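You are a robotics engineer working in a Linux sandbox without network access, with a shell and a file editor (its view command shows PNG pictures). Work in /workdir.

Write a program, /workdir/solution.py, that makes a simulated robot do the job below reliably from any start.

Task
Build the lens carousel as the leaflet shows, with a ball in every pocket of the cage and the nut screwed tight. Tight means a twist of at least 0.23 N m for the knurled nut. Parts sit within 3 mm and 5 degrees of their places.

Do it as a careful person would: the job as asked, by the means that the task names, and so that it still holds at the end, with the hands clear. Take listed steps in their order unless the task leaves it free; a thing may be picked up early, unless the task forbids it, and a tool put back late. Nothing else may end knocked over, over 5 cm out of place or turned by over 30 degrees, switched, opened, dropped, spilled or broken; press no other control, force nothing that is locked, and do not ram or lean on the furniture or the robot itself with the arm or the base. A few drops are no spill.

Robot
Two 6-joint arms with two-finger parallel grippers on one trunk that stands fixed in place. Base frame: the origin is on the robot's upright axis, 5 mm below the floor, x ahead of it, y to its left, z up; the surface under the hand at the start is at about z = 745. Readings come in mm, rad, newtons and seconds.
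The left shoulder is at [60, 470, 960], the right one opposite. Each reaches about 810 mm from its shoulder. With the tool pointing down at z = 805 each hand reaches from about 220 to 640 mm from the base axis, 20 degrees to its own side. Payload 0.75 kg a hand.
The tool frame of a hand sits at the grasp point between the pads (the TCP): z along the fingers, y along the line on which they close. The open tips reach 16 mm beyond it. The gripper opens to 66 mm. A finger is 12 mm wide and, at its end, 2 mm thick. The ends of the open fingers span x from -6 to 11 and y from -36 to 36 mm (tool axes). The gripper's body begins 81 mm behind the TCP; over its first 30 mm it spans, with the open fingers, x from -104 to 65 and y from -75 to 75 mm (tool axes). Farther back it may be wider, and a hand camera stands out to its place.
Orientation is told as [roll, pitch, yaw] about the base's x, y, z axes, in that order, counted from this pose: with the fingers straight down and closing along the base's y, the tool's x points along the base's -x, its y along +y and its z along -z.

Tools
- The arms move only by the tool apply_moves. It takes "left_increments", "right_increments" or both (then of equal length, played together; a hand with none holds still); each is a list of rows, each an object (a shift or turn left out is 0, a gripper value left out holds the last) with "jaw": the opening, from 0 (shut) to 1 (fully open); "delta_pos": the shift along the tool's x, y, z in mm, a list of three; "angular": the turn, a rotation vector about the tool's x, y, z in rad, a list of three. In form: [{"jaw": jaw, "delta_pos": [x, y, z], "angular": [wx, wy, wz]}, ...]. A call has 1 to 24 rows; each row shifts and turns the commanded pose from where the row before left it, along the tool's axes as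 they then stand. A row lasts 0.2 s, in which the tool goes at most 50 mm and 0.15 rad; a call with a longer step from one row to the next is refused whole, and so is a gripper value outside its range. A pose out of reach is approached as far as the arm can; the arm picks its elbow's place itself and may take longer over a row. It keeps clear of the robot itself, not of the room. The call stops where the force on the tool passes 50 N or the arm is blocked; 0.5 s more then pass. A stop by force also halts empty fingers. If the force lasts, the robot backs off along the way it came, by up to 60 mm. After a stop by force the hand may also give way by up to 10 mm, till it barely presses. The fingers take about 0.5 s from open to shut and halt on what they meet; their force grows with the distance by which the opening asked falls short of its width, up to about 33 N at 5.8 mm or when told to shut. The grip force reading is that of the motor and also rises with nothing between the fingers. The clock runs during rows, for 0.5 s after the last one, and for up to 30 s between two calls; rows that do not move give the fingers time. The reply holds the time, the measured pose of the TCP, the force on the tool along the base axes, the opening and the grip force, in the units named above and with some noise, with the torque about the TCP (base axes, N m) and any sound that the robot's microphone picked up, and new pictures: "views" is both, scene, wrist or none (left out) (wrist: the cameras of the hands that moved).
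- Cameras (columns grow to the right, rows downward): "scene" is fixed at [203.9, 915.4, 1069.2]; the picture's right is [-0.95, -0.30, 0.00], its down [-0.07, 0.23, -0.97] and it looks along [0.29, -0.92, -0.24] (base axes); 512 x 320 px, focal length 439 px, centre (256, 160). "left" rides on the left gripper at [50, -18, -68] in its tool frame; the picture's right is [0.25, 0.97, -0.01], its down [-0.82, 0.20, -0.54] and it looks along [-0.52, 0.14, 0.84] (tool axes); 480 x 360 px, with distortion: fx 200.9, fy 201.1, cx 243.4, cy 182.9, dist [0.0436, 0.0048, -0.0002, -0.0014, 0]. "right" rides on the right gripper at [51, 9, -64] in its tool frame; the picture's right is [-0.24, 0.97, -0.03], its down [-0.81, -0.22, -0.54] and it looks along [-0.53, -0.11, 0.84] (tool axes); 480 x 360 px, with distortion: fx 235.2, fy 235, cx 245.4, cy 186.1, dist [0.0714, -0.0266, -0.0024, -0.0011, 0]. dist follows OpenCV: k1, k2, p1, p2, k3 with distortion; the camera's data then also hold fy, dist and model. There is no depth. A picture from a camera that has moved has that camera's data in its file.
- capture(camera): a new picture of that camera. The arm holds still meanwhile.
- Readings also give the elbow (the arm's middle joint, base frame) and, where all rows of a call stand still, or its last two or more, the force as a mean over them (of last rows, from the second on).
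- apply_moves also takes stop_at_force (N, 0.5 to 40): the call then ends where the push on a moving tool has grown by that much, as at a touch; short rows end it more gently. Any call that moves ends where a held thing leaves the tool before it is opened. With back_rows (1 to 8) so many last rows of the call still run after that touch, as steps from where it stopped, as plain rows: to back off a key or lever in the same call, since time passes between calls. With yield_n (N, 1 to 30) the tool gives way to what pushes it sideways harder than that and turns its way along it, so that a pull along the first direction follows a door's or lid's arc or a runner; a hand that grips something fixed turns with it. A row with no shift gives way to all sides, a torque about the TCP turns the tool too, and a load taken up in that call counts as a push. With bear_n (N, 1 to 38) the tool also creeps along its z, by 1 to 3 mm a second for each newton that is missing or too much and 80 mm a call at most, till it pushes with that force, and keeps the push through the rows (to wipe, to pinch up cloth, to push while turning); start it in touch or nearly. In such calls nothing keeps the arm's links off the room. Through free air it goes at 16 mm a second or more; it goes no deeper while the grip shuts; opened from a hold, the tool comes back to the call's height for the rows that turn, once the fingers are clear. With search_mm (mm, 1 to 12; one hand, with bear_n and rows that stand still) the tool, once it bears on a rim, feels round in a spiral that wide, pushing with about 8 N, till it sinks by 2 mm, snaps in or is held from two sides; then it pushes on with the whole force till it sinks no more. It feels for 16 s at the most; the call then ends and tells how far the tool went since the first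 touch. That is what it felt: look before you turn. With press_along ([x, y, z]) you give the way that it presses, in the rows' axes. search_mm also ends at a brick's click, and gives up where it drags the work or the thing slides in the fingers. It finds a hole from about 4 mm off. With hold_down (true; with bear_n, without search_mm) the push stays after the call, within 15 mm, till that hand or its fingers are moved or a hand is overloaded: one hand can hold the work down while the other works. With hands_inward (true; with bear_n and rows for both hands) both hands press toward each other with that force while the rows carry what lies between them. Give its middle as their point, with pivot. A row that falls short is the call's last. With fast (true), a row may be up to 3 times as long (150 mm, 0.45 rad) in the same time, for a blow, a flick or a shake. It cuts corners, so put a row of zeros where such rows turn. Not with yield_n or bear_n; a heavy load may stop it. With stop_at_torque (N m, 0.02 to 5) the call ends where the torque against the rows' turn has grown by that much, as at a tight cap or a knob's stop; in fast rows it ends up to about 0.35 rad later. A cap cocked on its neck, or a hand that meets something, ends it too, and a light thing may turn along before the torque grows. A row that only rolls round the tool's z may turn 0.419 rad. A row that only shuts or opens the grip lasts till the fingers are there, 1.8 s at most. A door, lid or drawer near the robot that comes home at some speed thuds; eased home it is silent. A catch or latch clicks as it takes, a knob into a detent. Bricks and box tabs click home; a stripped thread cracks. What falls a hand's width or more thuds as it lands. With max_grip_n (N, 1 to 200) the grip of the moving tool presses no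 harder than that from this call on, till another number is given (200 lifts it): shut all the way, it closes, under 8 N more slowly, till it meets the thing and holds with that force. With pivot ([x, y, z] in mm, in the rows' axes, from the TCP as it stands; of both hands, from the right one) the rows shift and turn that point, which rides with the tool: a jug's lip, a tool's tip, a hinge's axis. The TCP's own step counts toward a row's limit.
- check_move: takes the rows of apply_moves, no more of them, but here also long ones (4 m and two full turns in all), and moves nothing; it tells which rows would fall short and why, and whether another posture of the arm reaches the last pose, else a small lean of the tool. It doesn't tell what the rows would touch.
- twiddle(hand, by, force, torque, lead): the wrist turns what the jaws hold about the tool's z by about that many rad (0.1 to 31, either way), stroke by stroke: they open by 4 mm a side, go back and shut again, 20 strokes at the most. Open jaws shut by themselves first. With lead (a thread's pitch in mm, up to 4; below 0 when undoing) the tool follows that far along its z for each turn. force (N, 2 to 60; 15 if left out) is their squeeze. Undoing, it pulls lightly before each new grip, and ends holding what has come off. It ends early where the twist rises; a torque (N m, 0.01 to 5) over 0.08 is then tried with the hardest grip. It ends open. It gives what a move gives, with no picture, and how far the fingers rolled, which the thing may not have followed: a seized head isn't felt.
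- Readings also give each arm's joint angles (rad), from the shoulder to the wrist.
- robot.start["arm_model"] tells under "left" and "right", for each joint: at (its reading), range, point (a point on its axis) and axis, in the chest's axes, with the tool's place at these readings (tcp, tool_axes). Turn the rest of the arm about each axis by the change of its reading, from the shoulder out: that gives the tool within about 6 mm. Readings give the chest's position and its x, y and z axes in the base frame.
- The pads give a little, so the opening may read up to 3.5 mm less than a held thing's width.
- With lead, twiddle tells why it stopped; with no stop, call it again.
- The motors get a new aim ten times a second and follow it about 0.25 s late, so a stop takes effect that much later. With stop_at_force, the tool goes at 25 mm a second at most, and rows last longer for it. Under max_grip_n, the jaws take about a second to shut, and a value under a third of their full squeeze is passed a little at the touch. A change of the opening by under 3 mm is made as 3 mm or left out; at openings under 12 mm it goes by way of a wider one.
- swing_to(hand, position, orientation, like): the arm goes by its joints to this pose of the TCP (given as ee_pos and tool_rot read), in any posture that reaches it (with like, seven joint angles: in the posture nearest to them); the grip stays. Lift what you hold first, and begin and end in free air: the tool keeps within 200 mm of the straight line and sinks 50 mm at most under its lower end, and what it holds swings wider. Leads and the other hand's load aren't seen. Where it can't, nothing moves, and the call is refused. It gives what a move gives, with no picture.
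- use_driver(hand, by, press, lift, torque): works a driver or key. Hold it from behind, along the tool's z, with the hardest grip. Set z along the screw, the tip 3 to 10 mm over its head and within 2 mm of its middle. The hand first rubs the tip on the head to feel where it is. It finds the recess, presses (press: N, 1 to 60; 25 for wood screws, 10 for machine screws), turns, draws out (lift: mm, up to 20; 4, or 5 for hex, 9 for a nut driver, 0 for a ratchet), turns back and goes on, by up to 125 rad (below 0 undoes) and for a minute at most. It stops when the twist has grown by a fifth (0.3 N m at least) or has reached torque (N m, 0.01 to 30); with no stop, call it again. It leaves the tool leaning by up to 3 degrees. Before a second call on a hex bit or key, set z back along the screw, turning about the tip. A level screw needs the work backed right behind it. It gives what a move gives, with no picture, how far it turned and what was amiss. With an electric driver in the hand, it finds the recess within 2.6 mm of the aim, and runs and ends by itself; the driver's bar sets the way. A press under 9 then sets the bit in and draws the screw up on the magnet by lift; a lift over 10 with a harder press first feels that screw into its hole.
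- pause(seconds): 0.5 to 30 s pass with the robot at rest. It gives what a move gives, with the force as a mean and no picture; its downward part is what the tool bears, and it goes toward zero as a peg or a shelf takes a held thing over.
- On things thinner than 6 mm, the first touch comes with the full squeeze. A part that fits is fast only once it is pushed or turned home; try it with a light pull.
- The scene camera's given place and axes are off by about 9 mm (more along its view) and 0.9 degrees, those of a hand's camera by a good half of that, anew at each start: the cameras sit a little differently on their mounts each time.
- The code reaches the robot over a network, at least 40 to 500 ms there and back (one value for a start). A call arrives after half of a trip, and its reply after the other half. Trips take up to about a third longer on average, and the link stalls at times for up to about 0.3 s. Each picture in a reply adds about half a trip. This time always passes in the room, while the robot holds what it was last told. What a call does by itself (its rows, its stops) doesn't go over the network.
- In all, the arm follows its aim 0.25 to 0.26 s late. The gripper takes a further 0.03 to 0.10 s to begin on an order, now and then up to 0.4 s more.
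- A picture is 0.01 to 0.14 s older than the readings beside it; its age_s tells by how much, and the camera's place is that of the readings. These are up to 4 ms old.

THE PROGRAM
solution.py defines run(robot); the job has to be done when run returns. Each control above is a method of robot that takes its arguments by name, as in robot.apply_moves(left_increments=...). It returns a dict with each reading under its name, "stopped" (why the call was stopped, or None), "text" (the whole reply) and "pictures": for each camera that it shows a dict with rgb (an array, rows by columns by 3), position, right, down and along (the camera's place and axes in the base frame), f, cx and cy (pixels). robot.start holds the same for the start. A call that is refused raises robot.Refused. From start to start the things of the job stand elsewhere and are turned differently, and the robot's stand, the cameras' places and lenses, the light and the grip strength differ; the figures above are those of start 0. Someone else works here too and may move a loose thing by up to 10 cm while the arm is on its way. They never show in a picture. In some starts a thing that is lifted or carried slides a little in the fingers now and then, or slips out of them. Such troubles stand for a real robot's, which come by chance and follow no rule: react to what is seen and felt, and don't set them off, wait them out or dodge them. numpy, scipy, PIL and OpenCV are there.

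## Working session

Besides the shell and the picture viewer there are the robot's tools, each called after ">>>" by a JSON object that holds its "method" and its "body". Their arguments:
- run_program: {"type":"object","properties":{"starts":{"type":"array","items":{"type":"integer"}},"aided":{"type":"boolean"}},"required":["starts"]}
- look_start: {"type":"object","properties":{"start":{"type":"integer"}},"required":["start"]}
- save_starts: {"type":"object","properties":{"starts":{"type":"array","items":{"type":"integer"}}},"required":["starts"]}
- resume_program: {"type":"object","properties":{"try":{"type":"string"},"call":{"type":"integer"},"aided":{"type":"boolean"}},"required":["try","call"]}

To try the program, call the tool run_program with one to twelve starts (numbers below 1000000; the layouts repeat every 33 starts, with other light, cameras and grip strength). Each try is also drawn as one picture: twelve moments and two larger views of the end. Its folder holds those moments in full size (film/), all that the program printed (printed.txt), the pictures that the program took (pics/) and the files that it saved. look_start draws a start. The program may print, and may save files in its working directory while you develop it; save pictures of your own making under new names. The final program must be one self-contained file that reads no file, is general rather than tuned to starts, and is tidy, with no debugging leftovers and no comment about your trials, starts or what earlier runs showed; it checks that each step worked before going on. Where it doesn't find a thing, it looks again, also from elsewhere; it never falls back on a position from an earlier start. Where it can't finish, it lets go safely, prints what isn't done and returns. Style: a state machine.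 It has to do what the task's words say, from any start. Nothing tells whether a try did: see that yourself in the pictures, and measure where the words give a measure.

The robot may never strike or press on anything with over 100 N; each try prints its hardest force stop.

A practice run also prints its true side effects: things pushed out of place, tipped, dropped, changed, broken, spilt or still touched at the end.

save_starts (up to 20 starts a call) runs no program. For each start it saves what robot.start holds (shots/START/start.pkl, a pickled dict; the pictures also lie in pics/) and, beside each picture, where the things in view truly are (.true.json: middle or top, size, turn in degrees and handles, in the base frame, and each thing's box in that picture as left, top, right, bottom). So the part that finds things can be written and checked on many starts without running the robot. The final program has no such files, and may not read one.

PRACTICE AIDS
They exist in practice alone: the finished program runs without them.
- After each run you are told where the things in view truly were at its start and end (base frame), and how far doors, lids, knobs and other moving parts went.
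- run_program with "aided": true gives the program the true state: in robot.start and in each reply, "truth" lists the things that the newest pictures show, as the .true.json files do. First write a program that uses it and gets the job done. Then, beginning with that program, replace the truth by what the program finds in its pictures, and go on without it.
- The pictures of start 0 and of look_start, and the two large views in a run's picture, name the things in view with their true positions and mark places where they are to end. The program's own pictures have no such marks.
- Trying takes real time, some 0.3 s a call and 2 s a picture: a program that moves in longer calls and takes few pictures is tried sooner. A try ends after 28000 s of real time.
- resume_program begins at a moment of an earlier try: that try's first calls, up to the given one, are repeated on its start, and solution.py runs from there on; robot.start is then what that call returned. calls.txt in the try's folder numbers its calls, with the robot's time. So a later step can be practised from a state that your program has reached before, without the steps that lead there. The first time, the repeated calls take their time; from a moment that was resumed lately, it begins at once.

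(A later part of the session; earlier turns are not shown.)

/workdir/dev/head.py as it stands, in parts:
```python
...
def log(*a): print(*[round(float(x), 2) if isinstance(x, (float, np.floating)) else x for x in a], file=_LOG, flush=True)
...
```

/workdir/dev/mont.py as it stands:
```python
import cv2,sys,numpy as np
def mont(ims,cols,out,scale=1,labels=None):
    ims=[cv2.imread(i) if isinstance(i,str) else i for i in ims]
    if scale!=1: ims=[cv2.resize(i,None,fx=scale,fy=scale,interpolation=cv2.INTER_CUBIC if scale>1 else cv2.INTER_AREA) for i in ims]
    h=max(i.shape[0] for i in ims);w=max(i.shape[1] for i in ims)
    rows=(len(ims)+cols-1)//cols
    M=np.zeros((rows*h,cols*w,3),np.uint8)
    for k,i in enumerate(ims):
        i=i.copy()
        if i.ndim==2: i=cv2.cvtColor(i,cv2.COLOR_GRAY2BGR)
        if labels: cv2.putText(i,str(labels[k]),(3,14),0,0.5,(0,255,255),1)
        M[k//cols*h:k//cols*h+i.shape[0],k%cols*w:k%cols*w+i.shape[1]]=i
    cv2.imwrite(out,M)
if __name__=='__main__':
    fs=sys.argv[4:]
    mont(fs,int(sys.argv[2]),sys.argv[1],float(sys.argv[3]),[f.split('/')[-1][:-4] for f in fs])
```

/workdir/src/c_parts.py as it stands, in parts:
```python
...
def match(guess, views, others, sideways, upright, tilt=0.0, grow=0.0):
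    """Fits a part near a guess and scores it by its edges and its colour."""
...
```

```bash
cd /workdir && cat > tmp/leans.py <<'E'
import glob,re,sys
for f in sorted(glob.glob(f'/workdir/runs/{sys.argv[1]}_start*/log.txt')):
    out=[];base=None
    for l in open(f):
        m=re.match(r'== take (\w+) (\w+)',l)
        if m: side,kind=m[1][0],m[2]
        m=re.match(r'  stack \[(.*?)\]',l)
        if m: base=[round(float(x)) for x in m[1].split()[:2]]
        m=re.match(r'  close \w+( \w+)? \[(.*?)\]',l)
        if m: at=[round(float(x)) for x in m[2].split()[:2]]
        m=re.match(r'  plan \S+ \[(.*)\]',l)
        if m and kind in('race','thrust','platter','disc'): 
            sh=(60,470 if side=='l' else -470)
            out.append(f"{kind[:4]}:{side}{float(m[1].split()[1]):.0f}(p{((at[0]-60)**2+(at[1]-sh[1])**2)**.5:.0f},b{((base[0]-60)**2+(base[1]-sh[1])**2)**.5:.0f})")
    print(f.split('/')[-2],base,' '.join(out))
E
python tmp/leans.py '02[4-9]'
```

```text
024_start63 [390, -43] race:r0(p521,b549) disc:r8(p409,b549) plat:l32(p440,b607)
024_start64 [438, 133] race:l56(p666,b508) disc:l24(p597,b506) plat:l0(p374,b506)
024_start65 [404, 24] race:r24(p481,b604) disc:r32(p404,b599) plat:l16(p391,b564)
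024_start66 [428, 53] race:r40(p504,b639) disc:r48(p420,b638) plat:l8(p423,b558)
024_start67 [430, 69] race:r48(p520,b651) disc:r56(p424,b652) plat:l8(p413,b545)
024_start68 [486, 105] race:r72(p549,b711) disc:l40(p633,b562) plat:l16(p425,b563)
024_start69 [367, -38] race:r0(p502,b550) disc:r8(p401,b550) plat:l24(p469,b586)
024_start70 [372, 13] race:r8(p454,b575) disc:r16(p400,b575) plat:l8(p514,b553)
024_start71 [351, 133] race:r56(p608,b671) disc:l32(p614,b444) plat:l0(p351,b444)
024_start72 [365, 126] race:r56(p605,b673) disc:l32(p600,b460) plat:l0(p397,b460)
027_start64 [426, 133] race:l56(p665,b507) disc:l24(p597,b500) plat:l0(p373,b500)
027_start65 [432, 66] race:r48(p482,b650) disc:r56(p404,b654) plat:l8(p395,b553)
027_start82 [418, 60] race:r40(p550,b644) disc:r48(p440,b645) plat:l8(p456,b552)
027_start83 [400, 45] race:r32(p526,b617) race:r32(p513,b618) race:r32(p564,b617) disc:r40(p436,b617) plat:l8(p350,b543)
027_start84 [438, 56] race:r48(p565,b653)
027_start87 [418, 42] race:r32(p553,b625) disc:r40(p450,b625) plat:l8(p404,b558)
027_start90 [436, 67] race:r48(p506,b652) disc:r56(p431,b653) plat:l8(p442,b555)
027_start92 [420, 63] race:r40(p514,b640) disc:r48(p415,b642) plat:l16(p507,b562)
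027_start97 [433, 134] race:l56(p665,b507) race:l16(p626,b507) disc:l24(p596,b504) plat:l0(p374,b504)
027_start98 [401, 32] race:r24(p481,b604) disc:r32(p403,b604) plat:l16(p392,b561)
028_start73 [412, 124] race:l56(p679,b504) disc:l48(p649,b499) plat:l0(p399,b499)
028_start74 [297, 198] race:l32(p619,b375) disc:l0(p537,b366) plat:l0(p340,b367) plat:l0(p339,b367)
028_start75 [428, 71] race:r48(p593,b647) disc:r48(p528,b647) plat:l8(p432,b549)
028_start76 [434, 89] race:r56(p555,b673) disc:l56(p654,b532) plat:l0(p399,b533)
028_start77 [364, 182] race:l72(p702,b419) disc:l24(p593,b419) plat:l0(p386,b419)
028_start78 [393, 45] race:r24(p582,b611) disc:r32(p459,b611) plat:l8(p379,b542)
028_start79 [429, 60] race:r48(p530,b648) disc:l56(p653,b553) disc:l56(p647,b553) plat:l8(p471,b553) plat:l8(p483,b553)
028_start80 [403, -30] race:r0(p534,b559) disc:r8(p408,b559) plat:l32(p484,b605)
028_start82 [410, 57] race:r40(p550,b635) disc:r48(p440,b635) plat:l8(p449,b553)
028_start84 [441, 53] race:r48(p564,b650) race:r48(p557,b647) disc:r56(p433,b652) disc:r48(p432,b648) plat:l16(p377,b561)
029_start100 [427, 68] race:r48(p519,b651) disc:r56(p423,b652) plat:l8(p420,b545)
029_start101 [479, 103] race:r72(p548,b712) race:r72(p543,b712) race:r72(p546,b712) race:r72(p550,b711) race:r72(p557,b712) disc:l40(p634,b563) plat:l16(p425,b563)
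029_start102 [373, 28] race:r8(p500,b589) disc:r24(p398,b589) plat:l8(p469,b540)
029_start103 [378, 20] race:r8(p454,b584) disc:r24(p400,b584) plat:l8(p514,b550)
029_start104 [414, 129] race:l64(p686,b493)
029_start105 [374, 126] race:r56(p607,b676) disc:l32(p600,b464) plat:l0(p400,b465)
029_start81 [456, 98] race:r64(p579,b686) disc:l48(p640,b550) plat:l8(p428,b550)
029_start85 [456, 114] race:l64(p685,b540) disc:l32(p612,b537) plat:l0(p421,b537)
029_start86 [439, 71] race:r48(p602,b658) race:r48(p627,b658) disc:r56(p478,b661) plat:l8(p367,b553)
029_start99 [430, 54] race:r40(p502,b640) disc:r48(p418,b639) plat:l8(p423,b555)
```

```bash
cd /workdir && grep -a -n "== take right race" runs/029_start101/log.txt; awk '/== take right race/{c++} c>=1 && c<=2' runs/029_start101/log.txt | cut -c1-170 | head -70
```

```text
47:== take right race 114.2 48
82:== take right race 163.9 76
117:== take right race 215.5 104
152:== take right race 267.9 132
187:== take right race 318.9 160
== take right race 114.2 48
   mv r [ 432.7 -104.5  824.1] e [ 1.3 -0.9  3.9] trim [1.5 0.6 8.1] F [4.6, 3.9, -1.9] 66.0
   mv r [ 472.2 -149.7  824.1] e [ 3.1 -0.2  2.7] trim [0.6 1.2 5.4] F [-2.7, -2.6, 0.8] 66.0
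  close race [ 472.6 -109.5  750.5] d [-0.5 -0.4  1.2] 0.96 0.79 lead 0.78 [(471, -108, 749, 0, -93)]
  plan 1.41 [ 31.8  72.  100. ]
   mv r [462.  -62.8 800.7] e [-3.5 -0.4 -1.2] trim [-1.5  1.4  3.5] F [2.5, 3.1, -2.3] 41.9
   mv r [462.  -62.8 777.4] e [1.2 0.8 1.8] trim [1.  1.6 4.3] F [-1.6, -3.1, 2.5] 41.9
   mv r [462.  -62.8 765.4] e [0.8 0.9 0.8] trim [0.1 1.1 3. ] F [-1.8, -2.5, 1.4] 41.9
   mv r [462.  -62.8 755.4] e [ 0.1 -0.1  1.2] trim [-0.1  0.7  2.8] F [-1.3, -2.7, 2.6] 41.9
  grip race -0.6 e [-0.1  0.   1.1]
   stop right stopped in row 3 (right hand): the held thing left the tool; the commanded pose is now the measured one
!! TROUBLE stopped in row 3 (right hand): the held thing left the tool; the commanded pose is now the measured one 
== recover right race 131.4 59
   mv r [461.6 -63.9 832.7] e [ 0.  -1.8  0.2] trim [-0.2  0.8  2.8] F [-0.9, 0.3, -3.9] 11.9
== inspect right race 134.2 61
   mv r [468.8  28.8 840.5] e [-1.4  0.8 -0.9] trim [-0.2  2.   2.6] F [-4.7, -6.3, 0.0] 66.0
   mv r [421.6  63.9 840.5] e [-5.7  2.9 -5.6] trim [0.8 1.5 3.2] F [5.1, 8.2, -0.7] 66.0
  stack [485.9 100.7 732.7] moved [-0.  -0.3 -0. ] 0.77 [(482, 102, 731, 0, -79)]
  seat? race [ 0.4  0.  -2.4] 0.75 0.32 0.0 [(472, -117, 749, 0, -94)]
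   mv r [ 280.  -500.   962.7] e [ 5.5 -0.7  3.7] trim [ 4.7 -0.5  7.2] F [3.3, 0.3, -0.2] 66.0
== inspect left race 106.3 67
   mv l [490.1 136.8 844.1] e [-0.6  1.3 -3.8] trim [1.3 1.9 1.4] F [-4.3, 3.4, -0.4] 66.0
   mv l [450.8  91.5 844.1] e [ 0.6 -0.5 -1.5] trim [1.7 0.9 4. ] F [1.7, -1.9, -0.8] 66.0
  stack [485.1 100.6 732.2] moved [-0.9 -0.1 -0.5] 0.78 [(482, 102, 731, 0, -79)]
  seat? race [ 0.6 -0.2 -2.8] 0.44 0.35 0.0 [(472, -117, 749, 0, -94)]
  stuck? [ 0.4 -0.2 13.9] 0.02
== fetch_base left race 153.8 71
== choose left race 153.8 71
== search left race 153.8 71
   mv l [280.  500.  962.2] e [ 4.7 -4.6  5. ] trim [1.2 1.3 5.1] F [1.6, 1.1, -0.1] 66.0
   mv r [ 461.7 -159.3  839.1] e [-1.3 -0.8  2.1] trim [ 0.9 -0.1  4.6] F [-4.0, -3.2, 0.2] 66.0
   mv r [ 422.3 -114.1  839.1] e [-0.9  0.8 -2.4] trim [1.8 0.5 3.1] F [3.7, 4.5, -1.1] 66.0
  search [ 471.6 -110.9  741.2] [([474.0, -119.0, 751.0], 0.79)] [(472, -117, 749, 0, -94)]
== choose right race 163.9 76
  costs [1.360265511651335, 1.6370496547586044]
== take right race 163.9 76
   mv r [ 435.7 -133.8  825.5] e [ 1.5 -0.6 -0.3] trim [ 2.4 -0.1  4.8] F [4.5, 4.5, -1.2] 66.0
   mv r [ 491.7 -155.3  825.5] e [ 1.2 -1.8  1.6] trim [1.4 0.3 5. ] F [-4.8, -2.2, -0.2] 66.0
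  close race [ 473.5 -118.9  750.5] d [-0.   0.2 -0.3] 0.76 0.85 lead 0.79 [(472, -117, 749, 0, -94)]
  plan 1.41 [170.4  72.  100. ]
   mv r [ 425.6 -120.6  800.2] e [-1.1  1.7  1.5] trim [0.5 1.6 3.9] F [4.1, 2.7, -2.3] 41.9
   mv r [ 425.6 -120.6  776.7] e [0.3 1.2 0.9] trim [1.3 0.4 2.8] F [-2.8, -1.9, 1.4] 41.9
   mv r [ 425.6 -120.6  764.7] e [0.6 0.4 1.2] trim [ 1.1 -0.4  2.2] F [0.6, 0.1, 1.6] 41.9
   mv r [ 425.6 -120.6  754.8] e [0.8 0.9 0.7] trim [ 0.9 -0.6  1.8] F [-2.9, -2.4, 2.5] 41.9
  grip race -0.6 e [2.1 1.  0.5]
   stop right stopped in row 3 (right hand): the held thing left the tool; the commanded pose is now the measured one
!! TROUBLE stopped in row 3 (right hand): the held thing left the tool; the commanded pose is now the measured one 
== recover right race 181.9 87
   mv r [ 423.9 -120.3  832.2] e [-1.1 -1.3 -0.5] trim [ 0.6 -0.9  1.8] F [-0.1, 0.6, -2.9] 11.9
== inspect right race 184.7 89
   mv r [468.2  28.6 840.1] e [ 0.1 -1.6 -2.9] trim [1.3 0.  2.1] F [-4.7, -6.3, 0.4] 66.0
   mv r [420.9  63.7 840.1] e [0.2 1.9 5.5] trim [1.3 1.1 4.1] F [-1.6, -3.0, 0.5] 66.0
  stack [485.9 100.7 732.5] moved [0.9 0.1 0.3] 0.77 [(482, 102, 731, 0, -79)]
  seat? race [ 0.7  0.3 -2.5] 0.39 0.32 0.0 [(477, -117, 749, 0, -95)]
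   mv r [ 280.  -500.   962.5] e [ 0.   1.  -2.2] trim [ 1.1 -0.2  0.2] F [2.3, -0.2, 0.3] 66.0
== inspect left race 157.4 95
   mv l [490.1 136.8 843.9] e [ 0.7  0.3 -1. ] trim [-2.   4.5  1.5] F [-5.6, 3.2, -0.2] 66.0
   mv l [450.8  91.5 843.9] e [ 0.6 -2.  -3.1] trim [-2.5  4.3  2.3] F [5.6, -5.7, -0.3] 66.0
  stack [484.9 100.6 732.2] moved [-1.  -0.1 -0.3] 0.78 [(482, 102, 731, 0, -79)]
  seat? race [ 0.3  0.1 -1.8] 0.81 0.35 0.01 [(477, -117, 749, 0, -95)]
  stuck? [ 0.4 -0.3 13.9] 0.03
== fetch_base left race 205.3 99
== choose left race 205.3 99
== search left race 205.3 99
   mv l [280.  500.  962.2] e [2.8 1.  4.9] trim [-2.9  5.7  4.5] F [2.0, -0.9, 1.2] 66.0
   mv r [ 461.3 -168.4  839.1] e [-2.2  0.2 -2.6] trim [ 1.1 -1.   1.8] F [-3.5, -2.9, -0.2] 66.0
   mv r [ 422.4 -122.6  839.1] e [ 0.1  1.7 -0.8] trim [ 2.6 -1.1  3.6] F [4.4, 3.4, -0.6] 66.0
  search [ 471.7 -120.1  741.2] [([478.0, -119.0, 751.0], 0.79)] [(477, -117, 749, 0, -95)]
== choose right race 215.5 104
  costs [1.3573898723449174, 1.6878277717462362]
```

```bash
cd /workdir && cat dev/off.py; ls -t tmp/*.py | head -8; cat $(ls -t tmp/*.py | sed -n 2p); grep -a -c "== nudge" runs/02[4-9]*/log.txt | grep -v ":0"
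```

```text
# offline harness: exec the sources, rebuild views from a log.pkl
import glob,pickle,types,sys,time
import numpy as np
sys.path.insert(0,'/workdir/dev')
from mont import mont
np.set_printoptions(precision=1,suppress=True,linewidth=220)
QUIET=[False]
def log(*a):
    if not QUIET[0]: print(*[round(float(x),2) if isinstance(x,(float,np.floating)) else x for x in a])
def truth(n): return ''
for _f in sorted(glob.glob('/workdir/src/[a-m]_*.py')): exec(compile(open(_f).read(),_f,'exec'))
def load(path,upto=None):
    L=pickle.load(open(f'/workdir/runs/{path}/log.pkl','rb'));rb=types.SimpleNamespace(start=L[0][2])
    arms=[Arm(rb,'right'),Arm(rb,'left')];cams={a.side:Camera(a) for a in arms};V=[];T={}
    for i,(n,k,o) in enumerate(L):
        if 'left_ee_pos' in o: last=o
        for h,p in (o.get('pictures') or {}).items():
            if h in cams:
                cams[h].arm.read(last);v=View(cams[h],p);v.call=i;v.truth=o.get('truth') or [];V.append(v)
                if len(V)<=22:
                  for t in v.truth:
                    nm=t['name'].split()[-1];c=np.r_[t['centre'][:2],t['foot_top_z'][0] if nm!='ball' and t['tilt']<2 else t['centre'][2]-t['size'][2]/2,t['tilt'],t['yaw'],t['size'][0]]
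                    if all(flat(c-d)>5 for d in T.setdefault(nm,[])): T[nm].append(c)
        if upto and len(V)>=upto: break
    return arms,cams,V,T
def calib(arms,cams,V):
    for c in cams.values(): c.fit_mount([v for v in V if v.camera is c])
    for v in V: v.update()
    return calibrate(arms,V)
def unview(d):
    v=View.__new__(View);v.camera=Camera.__new__(Camera);vars(v.camera).update(d["cam"]);v.camera.cast=d["cam"].get("cast",np.ones(3,np.float32));v.camera.acuity=d["cam"].get("acuity",0.3*(d["cam"].get("sharpness",.58)/.58)**1.5*(v.camera.focus[0]/220)**2.3);vars(v).update(d);v.colour=cv2.GaussianBlur(d["rgb"].astype(np.float32),(0,0),0.7)+25;return v
def unpart(t): return Part({k.name:k for k in GRIPS}[t[0]],*t[1:])
def studies(run,states=None):
    K={k.name:k for k in GRIPS}
    for d in pickle.load(open(f'/workdir/tmp/st_{run}.pkl','rb')):
        if states and d['state'] not in states: continue
        s=Scene.__new__(Scene);vars(s).update(d['scene']);s.base=unpart(s.base);s.stack=[K[n] for n in s.stack];s.loose=[unpart(p) for p in s.loose];s.tried=[];s.printed=d["scene"].get("printed",s.leaflet)
        V=[unview(v) for v in d['views']]
        for v in V: v.clear=v.camera.clear_pixels(v.opening)
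        T={}
        for v in V:
            for t in v.truth:
                nm=t['name'].split()[-1];c=np.r_[t['centre'][:2],t['foot_top_z'][0] if nm!='ball' and t['tilt']<2 else t['centre'][2]-t['size'][2]/2,t['tilt'],t['yaw'],t['size'][0]]
                if all(flat(c-e)>5 for e in T.setdefault(nm,[])): T[nm].append(c)
        yield types.SimpleNamespace(state=d['state'],point=d['point'],views=V,scene=s,T=T,run=run)
def balance(V,paper,casts=None):
    casts=casts or {}
    for side in ('left','right'):
        W=[v for v in V if v.side==side]
        if not W: continue
        c=W[0].camera
        for v in W: v.camera=c;v.locate=lambda:None
        if side in casts:
            c.cast=casts[side]
            for v in W: v.update()
        else: c.fit_cast(W,paper);casts[side]=c.cast
    return casts
tmp/leans.py
tmp/t1.py
tmp/t3.py
tmp/leaf.py
tmp/t2.py
tmp/ballf2.py
tmp/ballset2.py
tmp/ballf.py
exec(open('/workdir/dev/off.py').read())
for st in studies('029_start105',['inspect']):
    s=st.scene
    if s.missing[0] is CAGE and all(p.kind is not CAGE for p in s.loose):
        p=s.hanging(CAGE,st.views);print(st.views[0].side,np.degrees(p.tilt))
runs/024_start64/log.txt:1
runs/027_start64/log.txt:1
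runs/027_start87/log.txt:1
runs/028_start73/log.txt:1
runs/028_start74/log.txt:1
runs/028_start84/log.txt:1
```

```bash
cd /workdir && cat src/b_cam.py src/c_parts.py
```

```text
# ---------------------------------------------------------------- cameras

# Corners of a finger in the tool frame, with y counted outward from its pad.
FINGER = np.array([(7.63, 2.16, 16), (7.63, 0, 16), (-2.05, 0, 16), (14.9, 17.8, -20), (-15.1, 3.57, -20),
                   (-2, 2, 16), (15, 3.5, -20), (-15, 18, -20), (-29, 7, -58), (24, 32, -45), (24, 6, -45)])
# Stretches of its silhouette: two corners, and the shares of the way between them that are used.
FINGER_EDGES = [(3, 0, np.linspace(0, 0.92, 20)), (1, 2, np.linspace(0.2, 0.8, 8)),
                (2, 4, np.linspace(0.05, 1, 20))]
# Log red, green and blue to brightness, redness and yellowness.
TONES = np.array([[1 / 3, 1 / 3, 1 / 3], [1.2, -1.2, 0], [0.6, 0.6, -1.2]], np.float32)
PAPER_TINT = 0.055, 0.105  # redness and yellowness


def sample(image, pixels):
    """Interpolated image values at an array of pixel positions."""
    count = pixels.size // 2
    grid = np.zeros((count // 512 + 1, 512, 2), np.float32)
    grid.reshape(-1, 2)[:count] = pixels.reshape(-1, 2)
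    values = cv2.remap(image, grid, None, cv2.INTER_LINEAR, borderMode=cv2.BORDER_REPLICATE)
    return values.reshape((-1,) + image.shape[2:])[:count].reshape(pixels.shape[:-1] + image.shape[2:])


def normals(pixels, ahead):
    """Unit normals of a picture curve, from its points and points a little farther along."""
    along = ahead - pixels
    along /= np.linalg.norm(along, axis=-1, keepdims=True) + 1e-9
    return np.stack([-along[..., 1], along[..., 0]], -1)


class Camera:
    """A hand's camera: its lens and where it sits in the tool frame."""

    def __init__(self, arm):
        self.arm = arm
        picture = arm.robot.start["pictures"][arm.side]
        self.focus = np.array([picture["f"], picture.get("fy", picture["f"])])
        self.centre = np.array([picture["cx"], picture["cy"]])
        self.distortion = np.array(picture.get("dist", np.zeros(5)), float)
        self.size = picture["rgb"].shape[:2]
        self.acuity = 0.3  # the fine contrast with which it shows a polished ball
        self.cast = np.ones(3, np.float32)  # its gains for red, green and blue in this light
        tool = Rotation.from_euler("xyz", arm.reading("tool_rot")).as_matrix() @ FINGERS_DOWN
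        self.place = tool.T @ (np.array(picture["position"]) - arm.reading("ee_pos"))
        self.axes = tool.T @ turn(turn_vector(np.array([picture[k] for k in ("right", "down", "along")]).T))

    def pixels(self, points):
        """Where points given in the camera's own frame appear."""
        depth = np.maximum(points[..., 2], 1.0)
        x, y = points[..., 0] / depth, points[..., 1] / depth
        r = np.minimum(x * x + y * y, 2.6)
        k1, k2, p1, p2, k3 = self.distortion
        gain = 1 + r * (k1 + r * (k2 + r * k3))
        bent = [x * gain + 2 * p1 * x * y + p2 * (r + 2 * x * x), y * gain + p1 * (r + 2 * y * y) + 2 * p2 * x * y]
        return np.stack(bent, -1) * self.focus + self.centre

    def rays(self, pixels):
        lens = np.array([[self.focus[0], 0, self.centre[0]], [0, self.focus[1], self.centre[1]], [0, 0, 1]])
        straight = cv2.undistortPoints(np.array(pixels, float).reshape(-1, 1, 2), lens, self.distortion)
        rays = np.c_[straight[:, 0], np.ones(len(straight))]
        return rays / np.linalg.norm(rays, axis=1, keepdims=True)

    def clear_pixels(self, opening):
        """1 where the picture shows the room, 0 on the fingers and at the border."""
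        mask = np.ones(self.size, np.uint8)
        for side in (-1, 1):
            corners = (FINGER + [0, opening / 2, 0]) * [1, side, 1]
            pixels = self.pixels((corners - self.place) @ self.axes)
            cv2.fillConvexPoly(mask, cv2.convexHull(pixels.astype(np.int32)), 0)
        return cv2.erode(mask, np.ones((9, 9)), borderType=cv2.BORDER_CONSTANT, borderValue=0)

    def fit_mount(self, views):
        """Measures the camera's place and its sharpness on the outline of the open fingers."""
        grey = np.mean([view.colour.mean(2) for view in views], 0)
        opening = np.mean([view.opening for view in views])
        points, ahead = [], []
        for side in (-1, 1):
            corners = (FINGER + [0, opening / 2, 0]) * [1, side, 1]
            for a, b, shares in FINGER_EDGES:
                points.append(corners[a] + np.outer(shares, corners[b] - corners[a]))
                ahead.append(points[-1] + 0.01 * side * (corners[b] - corners[a]))
        points, ahead = np.vstack(points), np.vstack(ahead)

        def seen(x, what=points):
            return self.pixels((what - self.place - x[:3]) @ turn(x[3:] / 100) @ self.axes)

        tips = points[:, 2] > 4
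        normal = normals(seen(np.zeros(6)), seen(np.zeros(6), ahead))
        shifts = lattice(*[np.arange(-28.0, 28.1)] * 3)
        votes = np.zeros(len(shifts))
        for point, outward in zip(points[tips], normal[tips]):
            pixels = self.pixels((point - self.place - shifts) @ self.axes)
            votes += np.clip(np.log(sample(grey, pixels + 2 * outward) / sample(grey, pixels - 2 * outward)), -0.3, 0.4)
        x = np.r_[shifts[votes.argmax()], 0, 0, 0]
        for reach in (8, 5, 3, 2, 1.5, 1.5):
            pixels, offsets = seen(x), np.arange(-reach, reach + 0.01, 0.25)
            line = pixels[:, None] + normal[:, None] * offsets[:, None]
            rise = sample(grey, line + 0.7 * normal[:, None]) - sample(grey, line - 0.7 * normal[:, None])
            crest = np.clip(rise - 0.7 * rise.max(1, keepdims=True), 0, None) + 1e-9
            edges = pixels + normal * (crest @ offsets / crest.sum(1))[:, None]
            inside = ((pixels > 3) & (pixels < np.array(self.size[::-1]) - 4)).all(1)
            weight = np.clip(rise.max(1) / 15, 0, 1) ** 2 * inside
            for _ in range(3):
                x = robust_step(lambda y: ((seen(y) - edges) * normal).sum(1), x, weight, reach / 5,
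                                np.repeat([0.05, 2.5], 3))
        log('mount', self.arm.side, x, np.median(abs(((seen(x) - edges) * normal).sum(1))), weight.mean())  #D
        near, far = (sample(grey, seen(x) + d * normal) - sample(grey, seen(x) - d * normal) for d in (0.7, 4))
        sharpness = np.clip(np.percentile((near / np.maximum(far, 1))[inside], 70), 0.35, 0.7)
        self.acuity = 0.3 * (sharpness / 0.6) ** 1.5 * (self.focus[0] / 220) ** 2.3
        self.place, self.axes = self.place + x[:3], turn(x[3:] / 100) @ self.axes

    def fit_cast(self, views, paper):
        """Measures the camera's colour cast on the blank parts of the leaflet."""
        sights = [(view, view.pixels(paper)) for view in views if view.camera is self]
        tones = np.vstack([view.tones(pixels)[sample(view.clear, pixels) > 0] for view, pixels in sights])
        if len(tones) > 200:
            tint = np.median(tones[tones[:, 0] >= np.median(tones[:, 0]), 1:], 0) - PAPER_TINT
            log('cast', 100 * tint)  #D
            self.cast *= np.exp(np.linalg.solve(TONES, np.r_[0, np.clip(tint, -0.2, 0.2)]))
        for view, _ in sights:
            view.update()

    def look(self):
        """Lets the hand come to rest and takes a picture."""
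        self.arm.play([{}], views="wrist")
        pictures = self.arm.reply.get("pictures") or {}
        if self.arm.side not in pictures:
            pictures = self.arm.robot.capture(camera=self.arm.side)["pictures"]
        return View(self, pictures[self.arm.side])


class View:
    """A hand camera's picture with the joint readings that it was taken at."""

    def __init__(self, camera, picture):
        self.camera, self.q, self.opening = camera, camera.arm.q, camera.arm.opening
        self.rgb = picture["rgb"]  #D
        self.colour = cv2.GaussianBlur(picture["rgb"].astype(np.float32), (0, 0), 0.7) + 25
        self.update()

    def locate(self):
        tip, axes = self.camera.arm.pose(self.q)
        self.eye, self.axes = tip + axes @ (self.camera.place - TIP), axes @ self.camera.axes

    def update(self):
        self.locate()
        self.clear = self.camera.clear_pixels(self.opening)
        self.level = np.median(self.colour[self.clear > 0].mean(1)) * self.camera.cast

    def pixels(self, points):
        return self.camera.pixels((points - self.eye) @ self.axes)

    def tones(self, pixels):
        return np.log(sample(self.colour, pixels) / self.level) @ TONES.T

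    def features(self):
        """Rays (camera frame) and descriptors of the picture's distinct spots."""
        grey = np.clip((np.log(self.colour).mean(2) - 3.3) * 108, 0, 255).astype(np.uint8)
        spots, descriptors = cv2.SIFT_create(500, contrastThreshold=0.015).detectAndCompute(
            grey, cv2.erode(self.clear, np.ones((9, 9))))
        if len(spots) < 2:
            return np.zeros((0, 3)), np.zeros((0, 128))
        return self.camera.rays([s.pt for s in spots]), np.sqrt(descriptors / descriptors.sum(1, keepdims=True))


def matching_rays(views):
    """Spots that two views share: the two views' indices and the two rays."""
    features = [view.features() for view in views]
    pairs, rays = [], []
    for i, (rays_i, marks_i) in enumerate(features):
        for j, (rays_j, marks_j) in enumerate(features[:i]):
            if not len(rays_i) or not len(rays_j):
                continue
            distance = 1 - marks_i @ marks_j.T
            best, nearest = distance.argmin(1), np.sort(distance, 1)[:, :2]
            good = (nearest[:, 0] < 0.55 * nearest[:, 1]) & (distance.argmin(0)[best] == np.arange(len(best)))
            pairs += [(i, j)] * good.sum()
            rays += list(zip(rays_i[good], rays_j[best[good]]))
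    return np.array(pairs), np.array(rays)


def calibrate(arms, views):
    """Finds the arms' joint offsets and shifts at which the rays of shared spots meet; returns those spots."""
    pairs, rays = matching_rays(views)
    if len(pairs) < 60:
        raise Trouble("the pictures have too little in common to calibrate the arms")

    def sight_lines(x):
        for arm, error in zip(arms, x.reshape(len(arms), -1)):
            arm.error = error
        for view in views:
            view.locate()
        axes = np.array([view.axes for view in views])[pairs]
        return np.array([view.eye for view in views])[pairs], np.einsum("nkij,nkj->nki", axes, rays)

    def misses(x):
        eyes, lines = sight_lines(x)
        across = np.cross((eyes[:, 1] - eyes[:, 0])[:, None], lines)
        return (across[:, 0] * lines[:, 1]).sum(1) / np.sqrt((across ** 2).sum((1, 2)) + 1)

    x = np.concatenate([arm.error for arm in arms])
    spread = np.tile([1.5, 1.5, 1.5, 5, 5, 5, 5, 5, 3], len(arms))
    for width in np.geomspace(0.06, 0.002, 24):
        x = robust_step(misses, x, 0.3, width, spread ** -2.0)
    met = abs(misses(x)) < 0.003
    same = np.array([v.camera.arm.sign for v in views])[pairs].sum(1)  #D
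    log('calib', x, [(int((same == k).sum()), int(met[same == k].sum())) for k in (-2, 0, 2)], np.median(abs(misses(x))[met]) * 1e3)  #D
    eyes, lines = sight_lines(x)
    met &= (lines[:, 0] * lines[:, 1]).sum(1) < 0.99
    off_line = np.eye(3) - lines[met, :, :, None] * lines[met, :, None, :]
    spots = np.linalg.solve(off_line.sum(1), (off_line @ eyes[met, :, :, None]).sum(1))[..., 0]
    company = cKDTree(spots).query_ball_point(spots, 6.0, return_length=True)
    return spots[company >= 4]
# ---------------------------------------------------------------- parts

@dataclass(frozen=True)
class Kind:
    """A round part at nominal size."""
    name: str
    tubes: tuple  # coaxial bodies: outer radius, inner radius, bottom, top
    rims: tuple  # circles that show as edges: radius, height; the first two are the plainest
    colours: tuple = ()  # circles of known colour: radius, height, colour

    @property
    def radius(self):
        return self.tubes[0][0]

    @property
    def height(self):
        return self.tubes[-1][3]

    @property
    def wide(self):
        return self.radius > 50


# Lowest and highest brightness (against the picture's median), redness and yellowness.
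WOOD = ((-1.2, 0.25, 0.25), (1.2, 1.0, 1.5))
STEEL = ((-1.5, -0.13, -0.2), (1.5, 0.15, 0.22))
WHITE = ((0.0, -0.12, -0.15), (2.0, 0.17, 0.27))
BLACK = ((-2.5, -0.12, -0.17), (-0.35, 0.13, 0.2))
BRASS = ((-1.2, 0.0, 0.85), (1.4, 0.5, 2.5))
BRONZE = ((-1.2, 0.26, 0.38), (1.2, 0.8, 1.2))
MIRRORING_BRONZE = ((-1.2, 0.1, 0.2), (1.2, 0.8, 1.2))

BASE = Kind("base", ((85, 0, 0, 15), (32.7, 0, 15, 22), (4, 0, 22, 83.5)),
            ((85, 15), (32, 22.2), (85, 0), (32.7, 15), (3.2, 83.5)), ((60, 15, WOOD), (22, 22, STEEL)))
RACE = Kind("race", ((56, 33.5, 0, 6),),
            ((56, 6), (33.5, 6), (56, 0), (33.5, 0)), ((38, 6, STEEL), (52, 6, STEEL)))
BUSH = Kind("bush", ((8, 4.5, 0, 43.5),),
            ((8, 42), (4.5, 43.5), (8, 0)), ((8, 22, MIRRORING_BRONZE), (6.2, 43.5, BRONZE)))
CAGE = Kind("cage", ((58, 8.5, 0, 4.5), (14, 8.5, 4.5, 13)),
            ((58, 4.5), (8.5, 13), (58, 0), (14, 13)), ((27, 4.5, WHITE),))
BALL = Kind("ball", ((8, 0, 2, 14),),
            ((8, 8), (5.7, 12)), ((3.5, 14, STEEL),))
DISC = Kind("disc", ((56, 8.5, 0, 2), (14, 8.5, 2, 11.5)),
            ((56, 2), (8.5, 11.5), (56, 0), (14, 11.5)), ((24, 2, STEEL), (45, 2, STEEL)))
PLATTER = Kind("platter", ((85, 8.5, 0, 11.5), (22.5, 8.5, 11.5, 25.5)),
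               ((85, 11.5), (8.5, 25.5), (85, 0), (22, 25.5)), ((55, 11.5, WOOD), (15, 25.5, WOOD)))
WASHER = Kind("washer", ((14, 4.8, 0, 3),),
              ((14, 3), (4.8, 3), (14, 0), (4.8, 0)), ((9.5, 3, BRASS),))
NUT = Kind("nut", ((16, 4, 0, 15.8),),
           ((16, 15.8), (4, 15.8), (16, 0)), ((10, 15.8, BLACK),))
POCKETS, POCKET_CIRCLE, POCKET_RADIUS = 9, 45.0, 8.7
BALL_FACE = lattice(*[np.linspace(-6, 6, 11)] * 2)


def circle(radius, height):
    """Points round a horizontal circle, and its tangents."""
    angles = np.linspace(0, 2 * np.pi, int(18 + 0.8 * radius), endpoint=False)
    return radius * direction(angles) + height * UP, direction(angles + np.pi / 2)


@lru_cache(maxsize=None)
def skin(kind):
    rings = []
    for outer, inner, bottom, top in kind.tubes:
        rings += [circle(radius, top)[0] for radius in np.arange(outer, inner, -9.0)]
        rings += [circle(outer, height)[0][::2] for height in np.arange(bottom, top - 3, 7.0)]
    return np.vstack(rings)


def ball_outline(eye):
    """A polished ball's silhouette and the horizon that it mirrors."""
    middle = BALL.radius * UP
    sight = (eye - middle) / np.linalg.norm(eye - middle)
    across = np.linalg.svd(sight[None])[2][[1, 2, 0]]
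    points, tangents = circle(BALL.radius, 0)
    horizon = sight + points / BALL.radius - 0.08 * UP
    horizon *= BALL.radius / np.linalg.norm(horizon, axis=1, keepdims=True)
    onward = np.roll(horizon, -1, 0) - np.roll(horizon, 1, 0)
    return np.vstack([points @ across, horizon]) + middle, np.vstack([tangents @ across, onward])


def likeness(tones, colour):
    """1 for tones within the colour's range, falling to 0 outside it."""
    outside = (tones - np.clip(tones, *colour)) / [0.3, 0.1, 0.15]
< truncated lines 297-329 >
        return replace(self, foot=self.foot + self.size * self.kind.height * (self.axes - axes)[:, 2], axes=axes)

    def surface(self):
        """Points all over the part."""
        return self.world(skin(self.kind))

    def distance(self, points):
        """About how far the points are from the part, its holes counted as solid."""
        points = self.local(points)
        return self.size * np.min([np.max([flat(points) - radius, bottom - points[..., 2], points[..., 2] - top], 0)
                                   for radius, _, bottom, top in self.kind.tubes], 0)

    def pockets(self):
        """Middles of the cage's pockets at its upper face, in its own frame."""
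        return POCKET_CIRCLE * direction(np.arange(POCKETS) * 2 * np.pi / POCKETS) + CAGE.tubes[0][3] * UP

    def outline(self, eye):
        """Edge points and their tangents as seen from the eye, in the part's own frame."""
        eye = self.local(eye)
        if self.kind is BALL:
            return ball_outline(eye)
        curves = [circle(*rim) for rim in self.kind.rims]
        for radius, _, bottom, top in self.kind.tubes:
            if top - bottom > 20 and flat(eye) > radius:
                heights = np.arange(bottom + 2, top - 2, 2.5)[:, None] * UP
                for angle in bearing(eye) + np.array([-1, 1]) * np.arccos(radius / flat(eye)):
                    curves.append((radius * direction(angle) + heights, np.tile(UP, (len(heights), 1))))
        if self.kind is CAGE:
            points, tangents = circle(POCKET_RADIUS, 0)
            curves += [(points[::2] + middle, tangents[::2]) for middle in self.pockets()]
        return tuple(np.vstack(column) for column in zip(*curves))

    def hides(self, points, eye):
        """Which of the points this part covers from the eye."""
        points = self.local(points)
        sight = self.local(eye) - points
        nearest = -(points[:, :2] * sight[:, :2]).sum(1) / (flat(sight) ** 2 + 1e-9)
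        covered = np.zeros(len(points), bool)
        for outer, inner, bottom, top in self.kind.tubes:
            enter, leave = np.sort(np.clip([(z - points[:, 2]) / (sight[:, 2] + 1e-9)
                                            for z in (bottom + 0.1, top - 0.1)], 0, 1), 0)
            radii = [flat(points + t[:, None] * sight) for t in (enter, leave, np.clip(nearest, enter, leave))]
            covered |= (leave > enter) & (radii[2] < outer - 0.1) & (np.maximum(*radii[:2]) > inner + 0.1)
        return covered

    def visible(self, view, others=()):
        """The outline's points that show in a view: own frame, pixels and picture normals."""
        points, tangents = self.outline(view.eye)
        world = self.world(points)
        pixels = view.pixels(world)
        shown = (sample(view.clear, pixels) > 0) & ((world - view.eye) @ view.axes[:, 2] > 20)
        for part in (*others, self):
            if shown.any() and (part is not self or self.kind is not BALL):
                shown &= ~part.hides(world, view.eye)
        normal = normals(pixels, view.pixels(self.world(points + 0.1 * tangents)))
        return points[shown], pixels[shown], normal[shown]


def edge_agreement(view, pixels, normal, spacing=1.0):
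    """Near 1 where the picture has a clear edge across the normal, about 0 on plain or busy ground."""
    along = normal[..., ::-1] * [1, -1]
    across, lengthwise = (((view.tones(pixels + spacing * d) - view.tones(pixels - spacing * d)) ** 2).sum(-1)
                          for d in (normal, along))
    return (across - lengthwise) / (across + lengthwise + 0.01)


def nearest_edges(view, pixels, normal, reach):
    """The best edge within reach along each normal, and how far to trust it."""
    offsets = np.arange(-reach, reach + 0.01, 0.25)
    normal, along = normal[:, None], (normal[:, ::-1] * [1, -1])[:, None]
    line = pixels[:, None] + normal * offsets[:, None]
    before, after = (np.mean([sample(view.colour, line + side * normal + a * along) for a in (-1, 0, 1)], 0)
                     for side in (-0.7, 0.7))
    rise = np.linalg.norm((after - before) / before.mean(1, keepdims=True) @ TONES.T, axis=2)
    peaks = np.zeros_like(rise)
    peaks[:, 1:-1] = rise[:, 1:-1] * (rise[:, 1:-1] >= np.maximum(rise[:, :-2], rise[:, 2:]))
    best = (peaks * np.exp(-(offsets / reach) ** 2)).argmax(1)
    index = np.arange(len(pixels))
    return line[index, best], np.clip(peaks[index, best] / 0.12, 0, 1) ** 2


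def fit(part, views, others=(), shift=5.0, rise=5.0, tilt=0.0, grow=0.0, reaches=(5, 3, 2, 1.5)):
    """Fits a part to the edges in the views; the arguments tell how far off it may be."""
    spread = np.array([shift, shift, rise, 100 * tilt, 100 * tilt, 10 * (part.kind is CAGE), 100 * grow]) + 1e-3
    x = np.zeros(7)
    for reach in reaches:
        sights = [(view, *part.changed(x).visible(view, others)) for view in views]
        matches = [(view, points, normal, *nearest_edges(view, pixels, normal, reach))
                   for view, points, pixels, normal in sights if len(points) > 5]
        if not matches:
            return replace(part, score=0.0)

        def misses(y):
            trial = part.changed(y)
            return np.concatenate([((view.pixels(trial.world(points)) - edges) * normal).sum(1)
                                   for view, points, normal, edges, _ in matches])

        trust = 0.2 * np.concatenate([match[-1] for match in matches])
        for _ in range(2):
            x = robust_step(misses, x, trust, reach / 3, spread ** -2.0)
    part = part.changed(x)
    agreement = np.concatenate([edge_agreement(view, *part.visible(view, others)[1:]) for view, *_ in matches])
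    part.score = agreement.sum() / (len(agreement) + 5)
    return part


def snap(part, views, shifts, others=()):
    """The part moved by that one of the shifts at which its outline agrees best with the views."""
    total = np.zeros(len(shifts))
    for view in views:
        points, _, normal = part.visible(view, others)
        some = slice(None, None, len(points) // 120 + 1)
        for batch in np.array_split(np.arange(len(shifts)), len(shifts) // 1000 + 1):
            pixels = view.pixels(part.world(points[some]) + shifts[batch, None])
            total[batch] += (edge_agreement(view, pixels, normal[some], 1.5) * sample(view.clear, pixels)).sum(1)
    return part.moved(shifts[(total - 0.01 * np.linalg.norm(shifts, axis=1)).argmax()])


def shifts_within(sideways, upright, step):
    across, up = (step * np.arange(-round(span / step), round(span / step) + 1) for span in (sideways, upright / 1.5))
    return lattice(across, across, 1.5 * up)


def best_views(part, views, count=6):
    """The views that show the most of a part, from near and from above."""
    def merit(view):
        sight = view.eye - part.foot
        return len(part.visible(view)[0]) * sight[2] ** 2 / np.linalg.norm(sight) ** 3

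    return sorted(views, key=merit)[-count:]


def colour_match(part, views, others=()):
    """How well the part's least fitting face has its colour, in the better half of the views."""
    matches = []
    for radius, height, colour in part.kind.colours:
        points, values = part.world(circle(radius, height)[0]), []
        for view in views:
            pixels = view.pixels(points)
            shown = sample(view.clear, pixels) > 0
            for other in (*others, part):
                shown &= ~other.hides(points, view.eye)
            if shown.sum() > 3:
                values.append(likeness(view.tones(pixels[shown]), colour).mean())
        matches.append(np.mean(sorted(values)[len(values) // 2:]) if values else 0.0)
    return min(matches)


def ball_faces(ball, views, others):
    """The brightness over the ball's face in each view that shows all of it, and that camera's acuity."""
    for view in views:
        sight = (view.eye - ball.foot) / np.linalg.norm(view.eye - ball.foot)
        points = ball.world(7 * UP) + ball.size * BALL_FACE @ np.linalg.svd(sight[None])[2][1:]
        pixels = view.pixels(points)
        hidden = any(other.hides(points + 8 * sight, view.eye).any() for other in others)
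        if sample(view.clear, pixels).all() and not hidden:
            yield view.tones(pixels)[:, 0], view.camera.acuity


def sparkle(ball, views, others, unseen):
    """The fine contrast where a ball would be, about 1 for a ball; the last argument stands in if it is hidden."""
    return np.mean([np.median(abs(cv2.Laplacian(face.reshape(11, 11), -1).ravel()[flat(BALL_FACE) < 4.4])) / acuity
                    for face, acuity in ball_faces(ball, views, others)] or unseen)


def glint(ball, views, others):
    """1 where a ball's highlight shows, 0 on dull things such as the empty cups that the balls come in."""
    faces = [face[flat(BALL_FACE) < 6] for face, _ in ball_faces(ball, views, others)]
    return np.interp(np.mean([face.max() - np.percentile(face, 75) for face in faces] or 0.16), [0.1, 0.22], [0, 1])


def turned_to_pockets(cage, views):
    """The cage turned about its axis so that its pockets lie on those in the views."""
    def agreement(trial):
        return sum(edge_agreement(view, *trial.visible(view)[1:], spacing=2.0).sum() for view in views)

    steps = np.linspace(-np.pi / POCKETS, np.pi / POCKETS, 20, endpoint=False)
    return max((replace(cage, axes=cage.axes @ turn(angle * UP)) for angle in steps), key=agreement)


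class TopView:
    """Several views blended on horizontal planes; what lies in a plane shows sharply in it."""

    def __init__(self, views, low, high, cell):
        self.views, self.low, self.cell = views, np.array(low[:2], float), cell
        self.coarse = np.ceil((np.array(high[:2]) - self.low) / (8 * cell)).astype(int)
        self.planes = {}

    def place(self, index, z):
        return at_height(self.low + self.cell * np.array(index), z)

    def pixels(self, points):
        return ((points[..., :2] - self.low) / self.cell)[..., ::-1]

    def plane(self, z):
        """Tones, edge directions (as doubled angles) and coverage at about this height."""
        z = 4 * round(z / 4)
        if z not in self.planes:
            grid = lattice(*(start + self.cell * (8 * np.arange(n) + 3.5) for start, n in zip(self.low, self.coarse)),
                           [z]).reshape(*self.coarse, 3)
            total, cover = 1e-9, 1e-9
            for view in self.views:
                sight = view.eye - grid
                steep = (sight[..., 2] / np.linalg.norm(sight, axis=2)) ** 8 * (200 / sight[..., 2]) ** 2
                maps = cv2.resize(np.dstack([view.pixels(grid), steep]).astype(np.float32), None, fx=8, fy=8)
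                soft = cv2.blur(view.clear.astype(np.float32), (31, 31), borderType=cv2.BORDER_CONSTANT)
                image = np.dstack([view.colour / view.level, np.clip(2 * soft - 1, 0, 1) * view.clear])
                values = sample(image, maps[..., :2])
                weight = values[..., 3:] * maps[..., 2:]
                total, cover = total + weight * values[..., :3], cover + weight
            tones = np.log(total / cover) @ TONES.T
            seen = cv2.erode((cover[..., 0] > 0.003).astype(np.uint8), np.ones((3, 3)))
            gx, gy = (cv2.Sobel(tones, -1, *order, scale=0.25) for order in ((0, 1), (1, 0)))
            xx, yy, xy = (gx * gx).sum(2), (gy * gy).sum(2), (gx * gy).sum(2)
            self.planes[z] = tones, np.array([xx - yy, 2 * xy]) * (seen / (xx + yy + 0.005)), seen
        return self.planes[z]

    def ring(self, radius):
        """A ring's weights, and the directions that edges along it have."""
        steps = self.cell * np.arange(-int(radius / self.cell) - 2, int(radius / self.cell) + 3)
        offsets = steps[:, None] + 1j * steps
        weights = np.exp(-((abs(offsets) - radius) / self.cell) ** 2)
        doubled = 2 * np.angle(offsets)
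        return weights / weights.sum(), np.array([np.cos(doubled), np.sin(doubled)])

    def response(self, kind, z, size):
        """How much each spot looks like the part, standing at height z."""
        shape = 0
        for radius, height in kind.rims[:2]:
            weights, directions = self.ring(radius * size)
            for channel, along in zip(self.plane(z + height * size)[1], directions):
                shape = shape + cv2.filter2D(channel, -1, weights * along) / 2
        radius, height, colour = kind.colours[-1]
        tones, _, seen = self.plane(z + height * size)
        return shape * (0.2 + cv2.filter2D(likeness(tones, colour) * seen, -1, self.ring(radius * size)[0]))

    def candidates(self, kind, levels, sizes, count):
        """The likeliest places for a part, the best first."""
        options = lattice(levels, sizes)
        best, choice = 0.0, 0
        for index, option in enumerate(options):
            response = self.response(kind, *option)
            best, choice = np.maximum(best, response), np.where(response > best, index, choice)
        window = np.ones((2 * int(min(kind.radius, 30) / self.cell) + 1,) * 2)
        peaks = np.argwhere((best == cv2.dilate(best, window)) & (best > 0.08))
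        parts = []
        for i, j in sorted(peaks, key=lambda peak: -best[tuple(peak)])[:count]:
            z, size = options[choice[i, j]]
            parts.append(Part(kind, self.place((i, j), z), size, score=best[i, j]))
        return parts


def match(guess, views, others, sideways, upright, tilt=0.0, grow=0.0):
    """Fits a part near a guess and scores it by its edges and its colour."""
    part = snap(guess, views, shifts_within(sideways, upright, 1.5), others)
    if part.kind is CAGE:
        part = turned_to_pockets(part, views)
    part = fit(part, views, others, rise=upright / 2, tilt=tilt, grow=grow,
               reaches=(8, 5, 3, 2, 1.5) if part.kind.wide else (5, 3, 2, 1.5) if tilt else (3, 2, 1.5))
    colour = colour_match(part, views, others)
    if part.kind is BALL:
        polish = min(1, sparkle(part, views[-3:], others, 1.0) / 0.8) * glint(part, views[-3:], others)
        part.score *= colour ** 2 * polish
    else:
        part.score *= np.sqrt(colour)
    return part


def confirm(guess, views, others=(), sideways=6.0, upright=6.0, grow=0.0):
    """The best match near a guess; the nut may also lean steeply on the edge of a board."""
    views, kind = best_views(guess, views), guess.kind
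    if kind is not NUT:
        return match(guess, views, others, sideways, upright, 0.1 * (kind.wide and kind is not BASE), grow)
    level = match(guess.tipped(np.zeros(3)), views, others, sideways, upright)
    slants = 0.3 * direction(np.arange(8) * np.pi / 4) if 0.2 < level.score < 0.72 else []
    leaning = [match(level.tipped(slant), views, others, 4.5, 4.5, 0.1) for slant in slants]
    return max([level] + [part for part in leaning if part.tilt > 0.12 and part.score > level.score + 0.06],
               key=lambda part: part.score)


def plausible(part, strictness=1.0):
    return part.score > strictness * (0.26 if part.kind is BALL else 0.48)
```

```bash
cd /workdir && cat dev/ed.py dev/dump1.py; ls tmp/st_s0* | wc -l; cat tmp/t3.py
```

```text
def ed(f,*pairs):
    import glob
    f=glob.glob(f'/workdir/src/{f}_*.py')[0];s=open(f).read()
    for a,b in zip(pairs[::2],pairs[1::2]):
        if isinstance(a,tuple):
            i=s.index(a[0]);j=s.index(a[1],i+1) if a[1] else len(s);s=s[:i]+b+s[j:]
        else:
            assert s.count(a)==1,(s.count(a),a);s=s.replace(a,b)
    open(f,'w').write(s)
# dump1.py runs... -> tmp/sv_<run>.pkl : only the first survey (same format as dump.py)
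import sys,os
src=open('/workdir/dev/dump.py').read().replace("replay(run,patch)","replay(run,patch,40)").replace("tmp/st_{run}","tmp/st_s{run}")
sys.argv=[sys.argv[0]]+[r for r in sys.argv[1:] if not os.path.exists(f'/workdir/tmp/st_s{r}.pkl') and os.path.exists(f'/workdir/runs/{r}/log.pkl')]
exec(src)
51
exec(open('/workdir/dev/off.py').read())
import os
for f in sorted(glob.glob('/workdir/tmp/st_02[1-7]*.pkl')):
    run=os.path.basename(f)[3:-4]
    D=pickle.load(open(f,'rb'));seen=[];tb=D[0]['scene']['base'][1][2]
    for d in D:
        for v in d['views']:
            for t in v['truth']:
                c=np.array(t['centre'])
                if t['name'].endswith('l ball') and c[2]<tb+12 and all(flat(c-s[:3])>15 for s in seen): seen.append(np.r_[c,v['call']])
    print(run,int(run[9:])%33,[(int(s[0]),int(s[1]),int(s[3])) for s in seen][:8])
```

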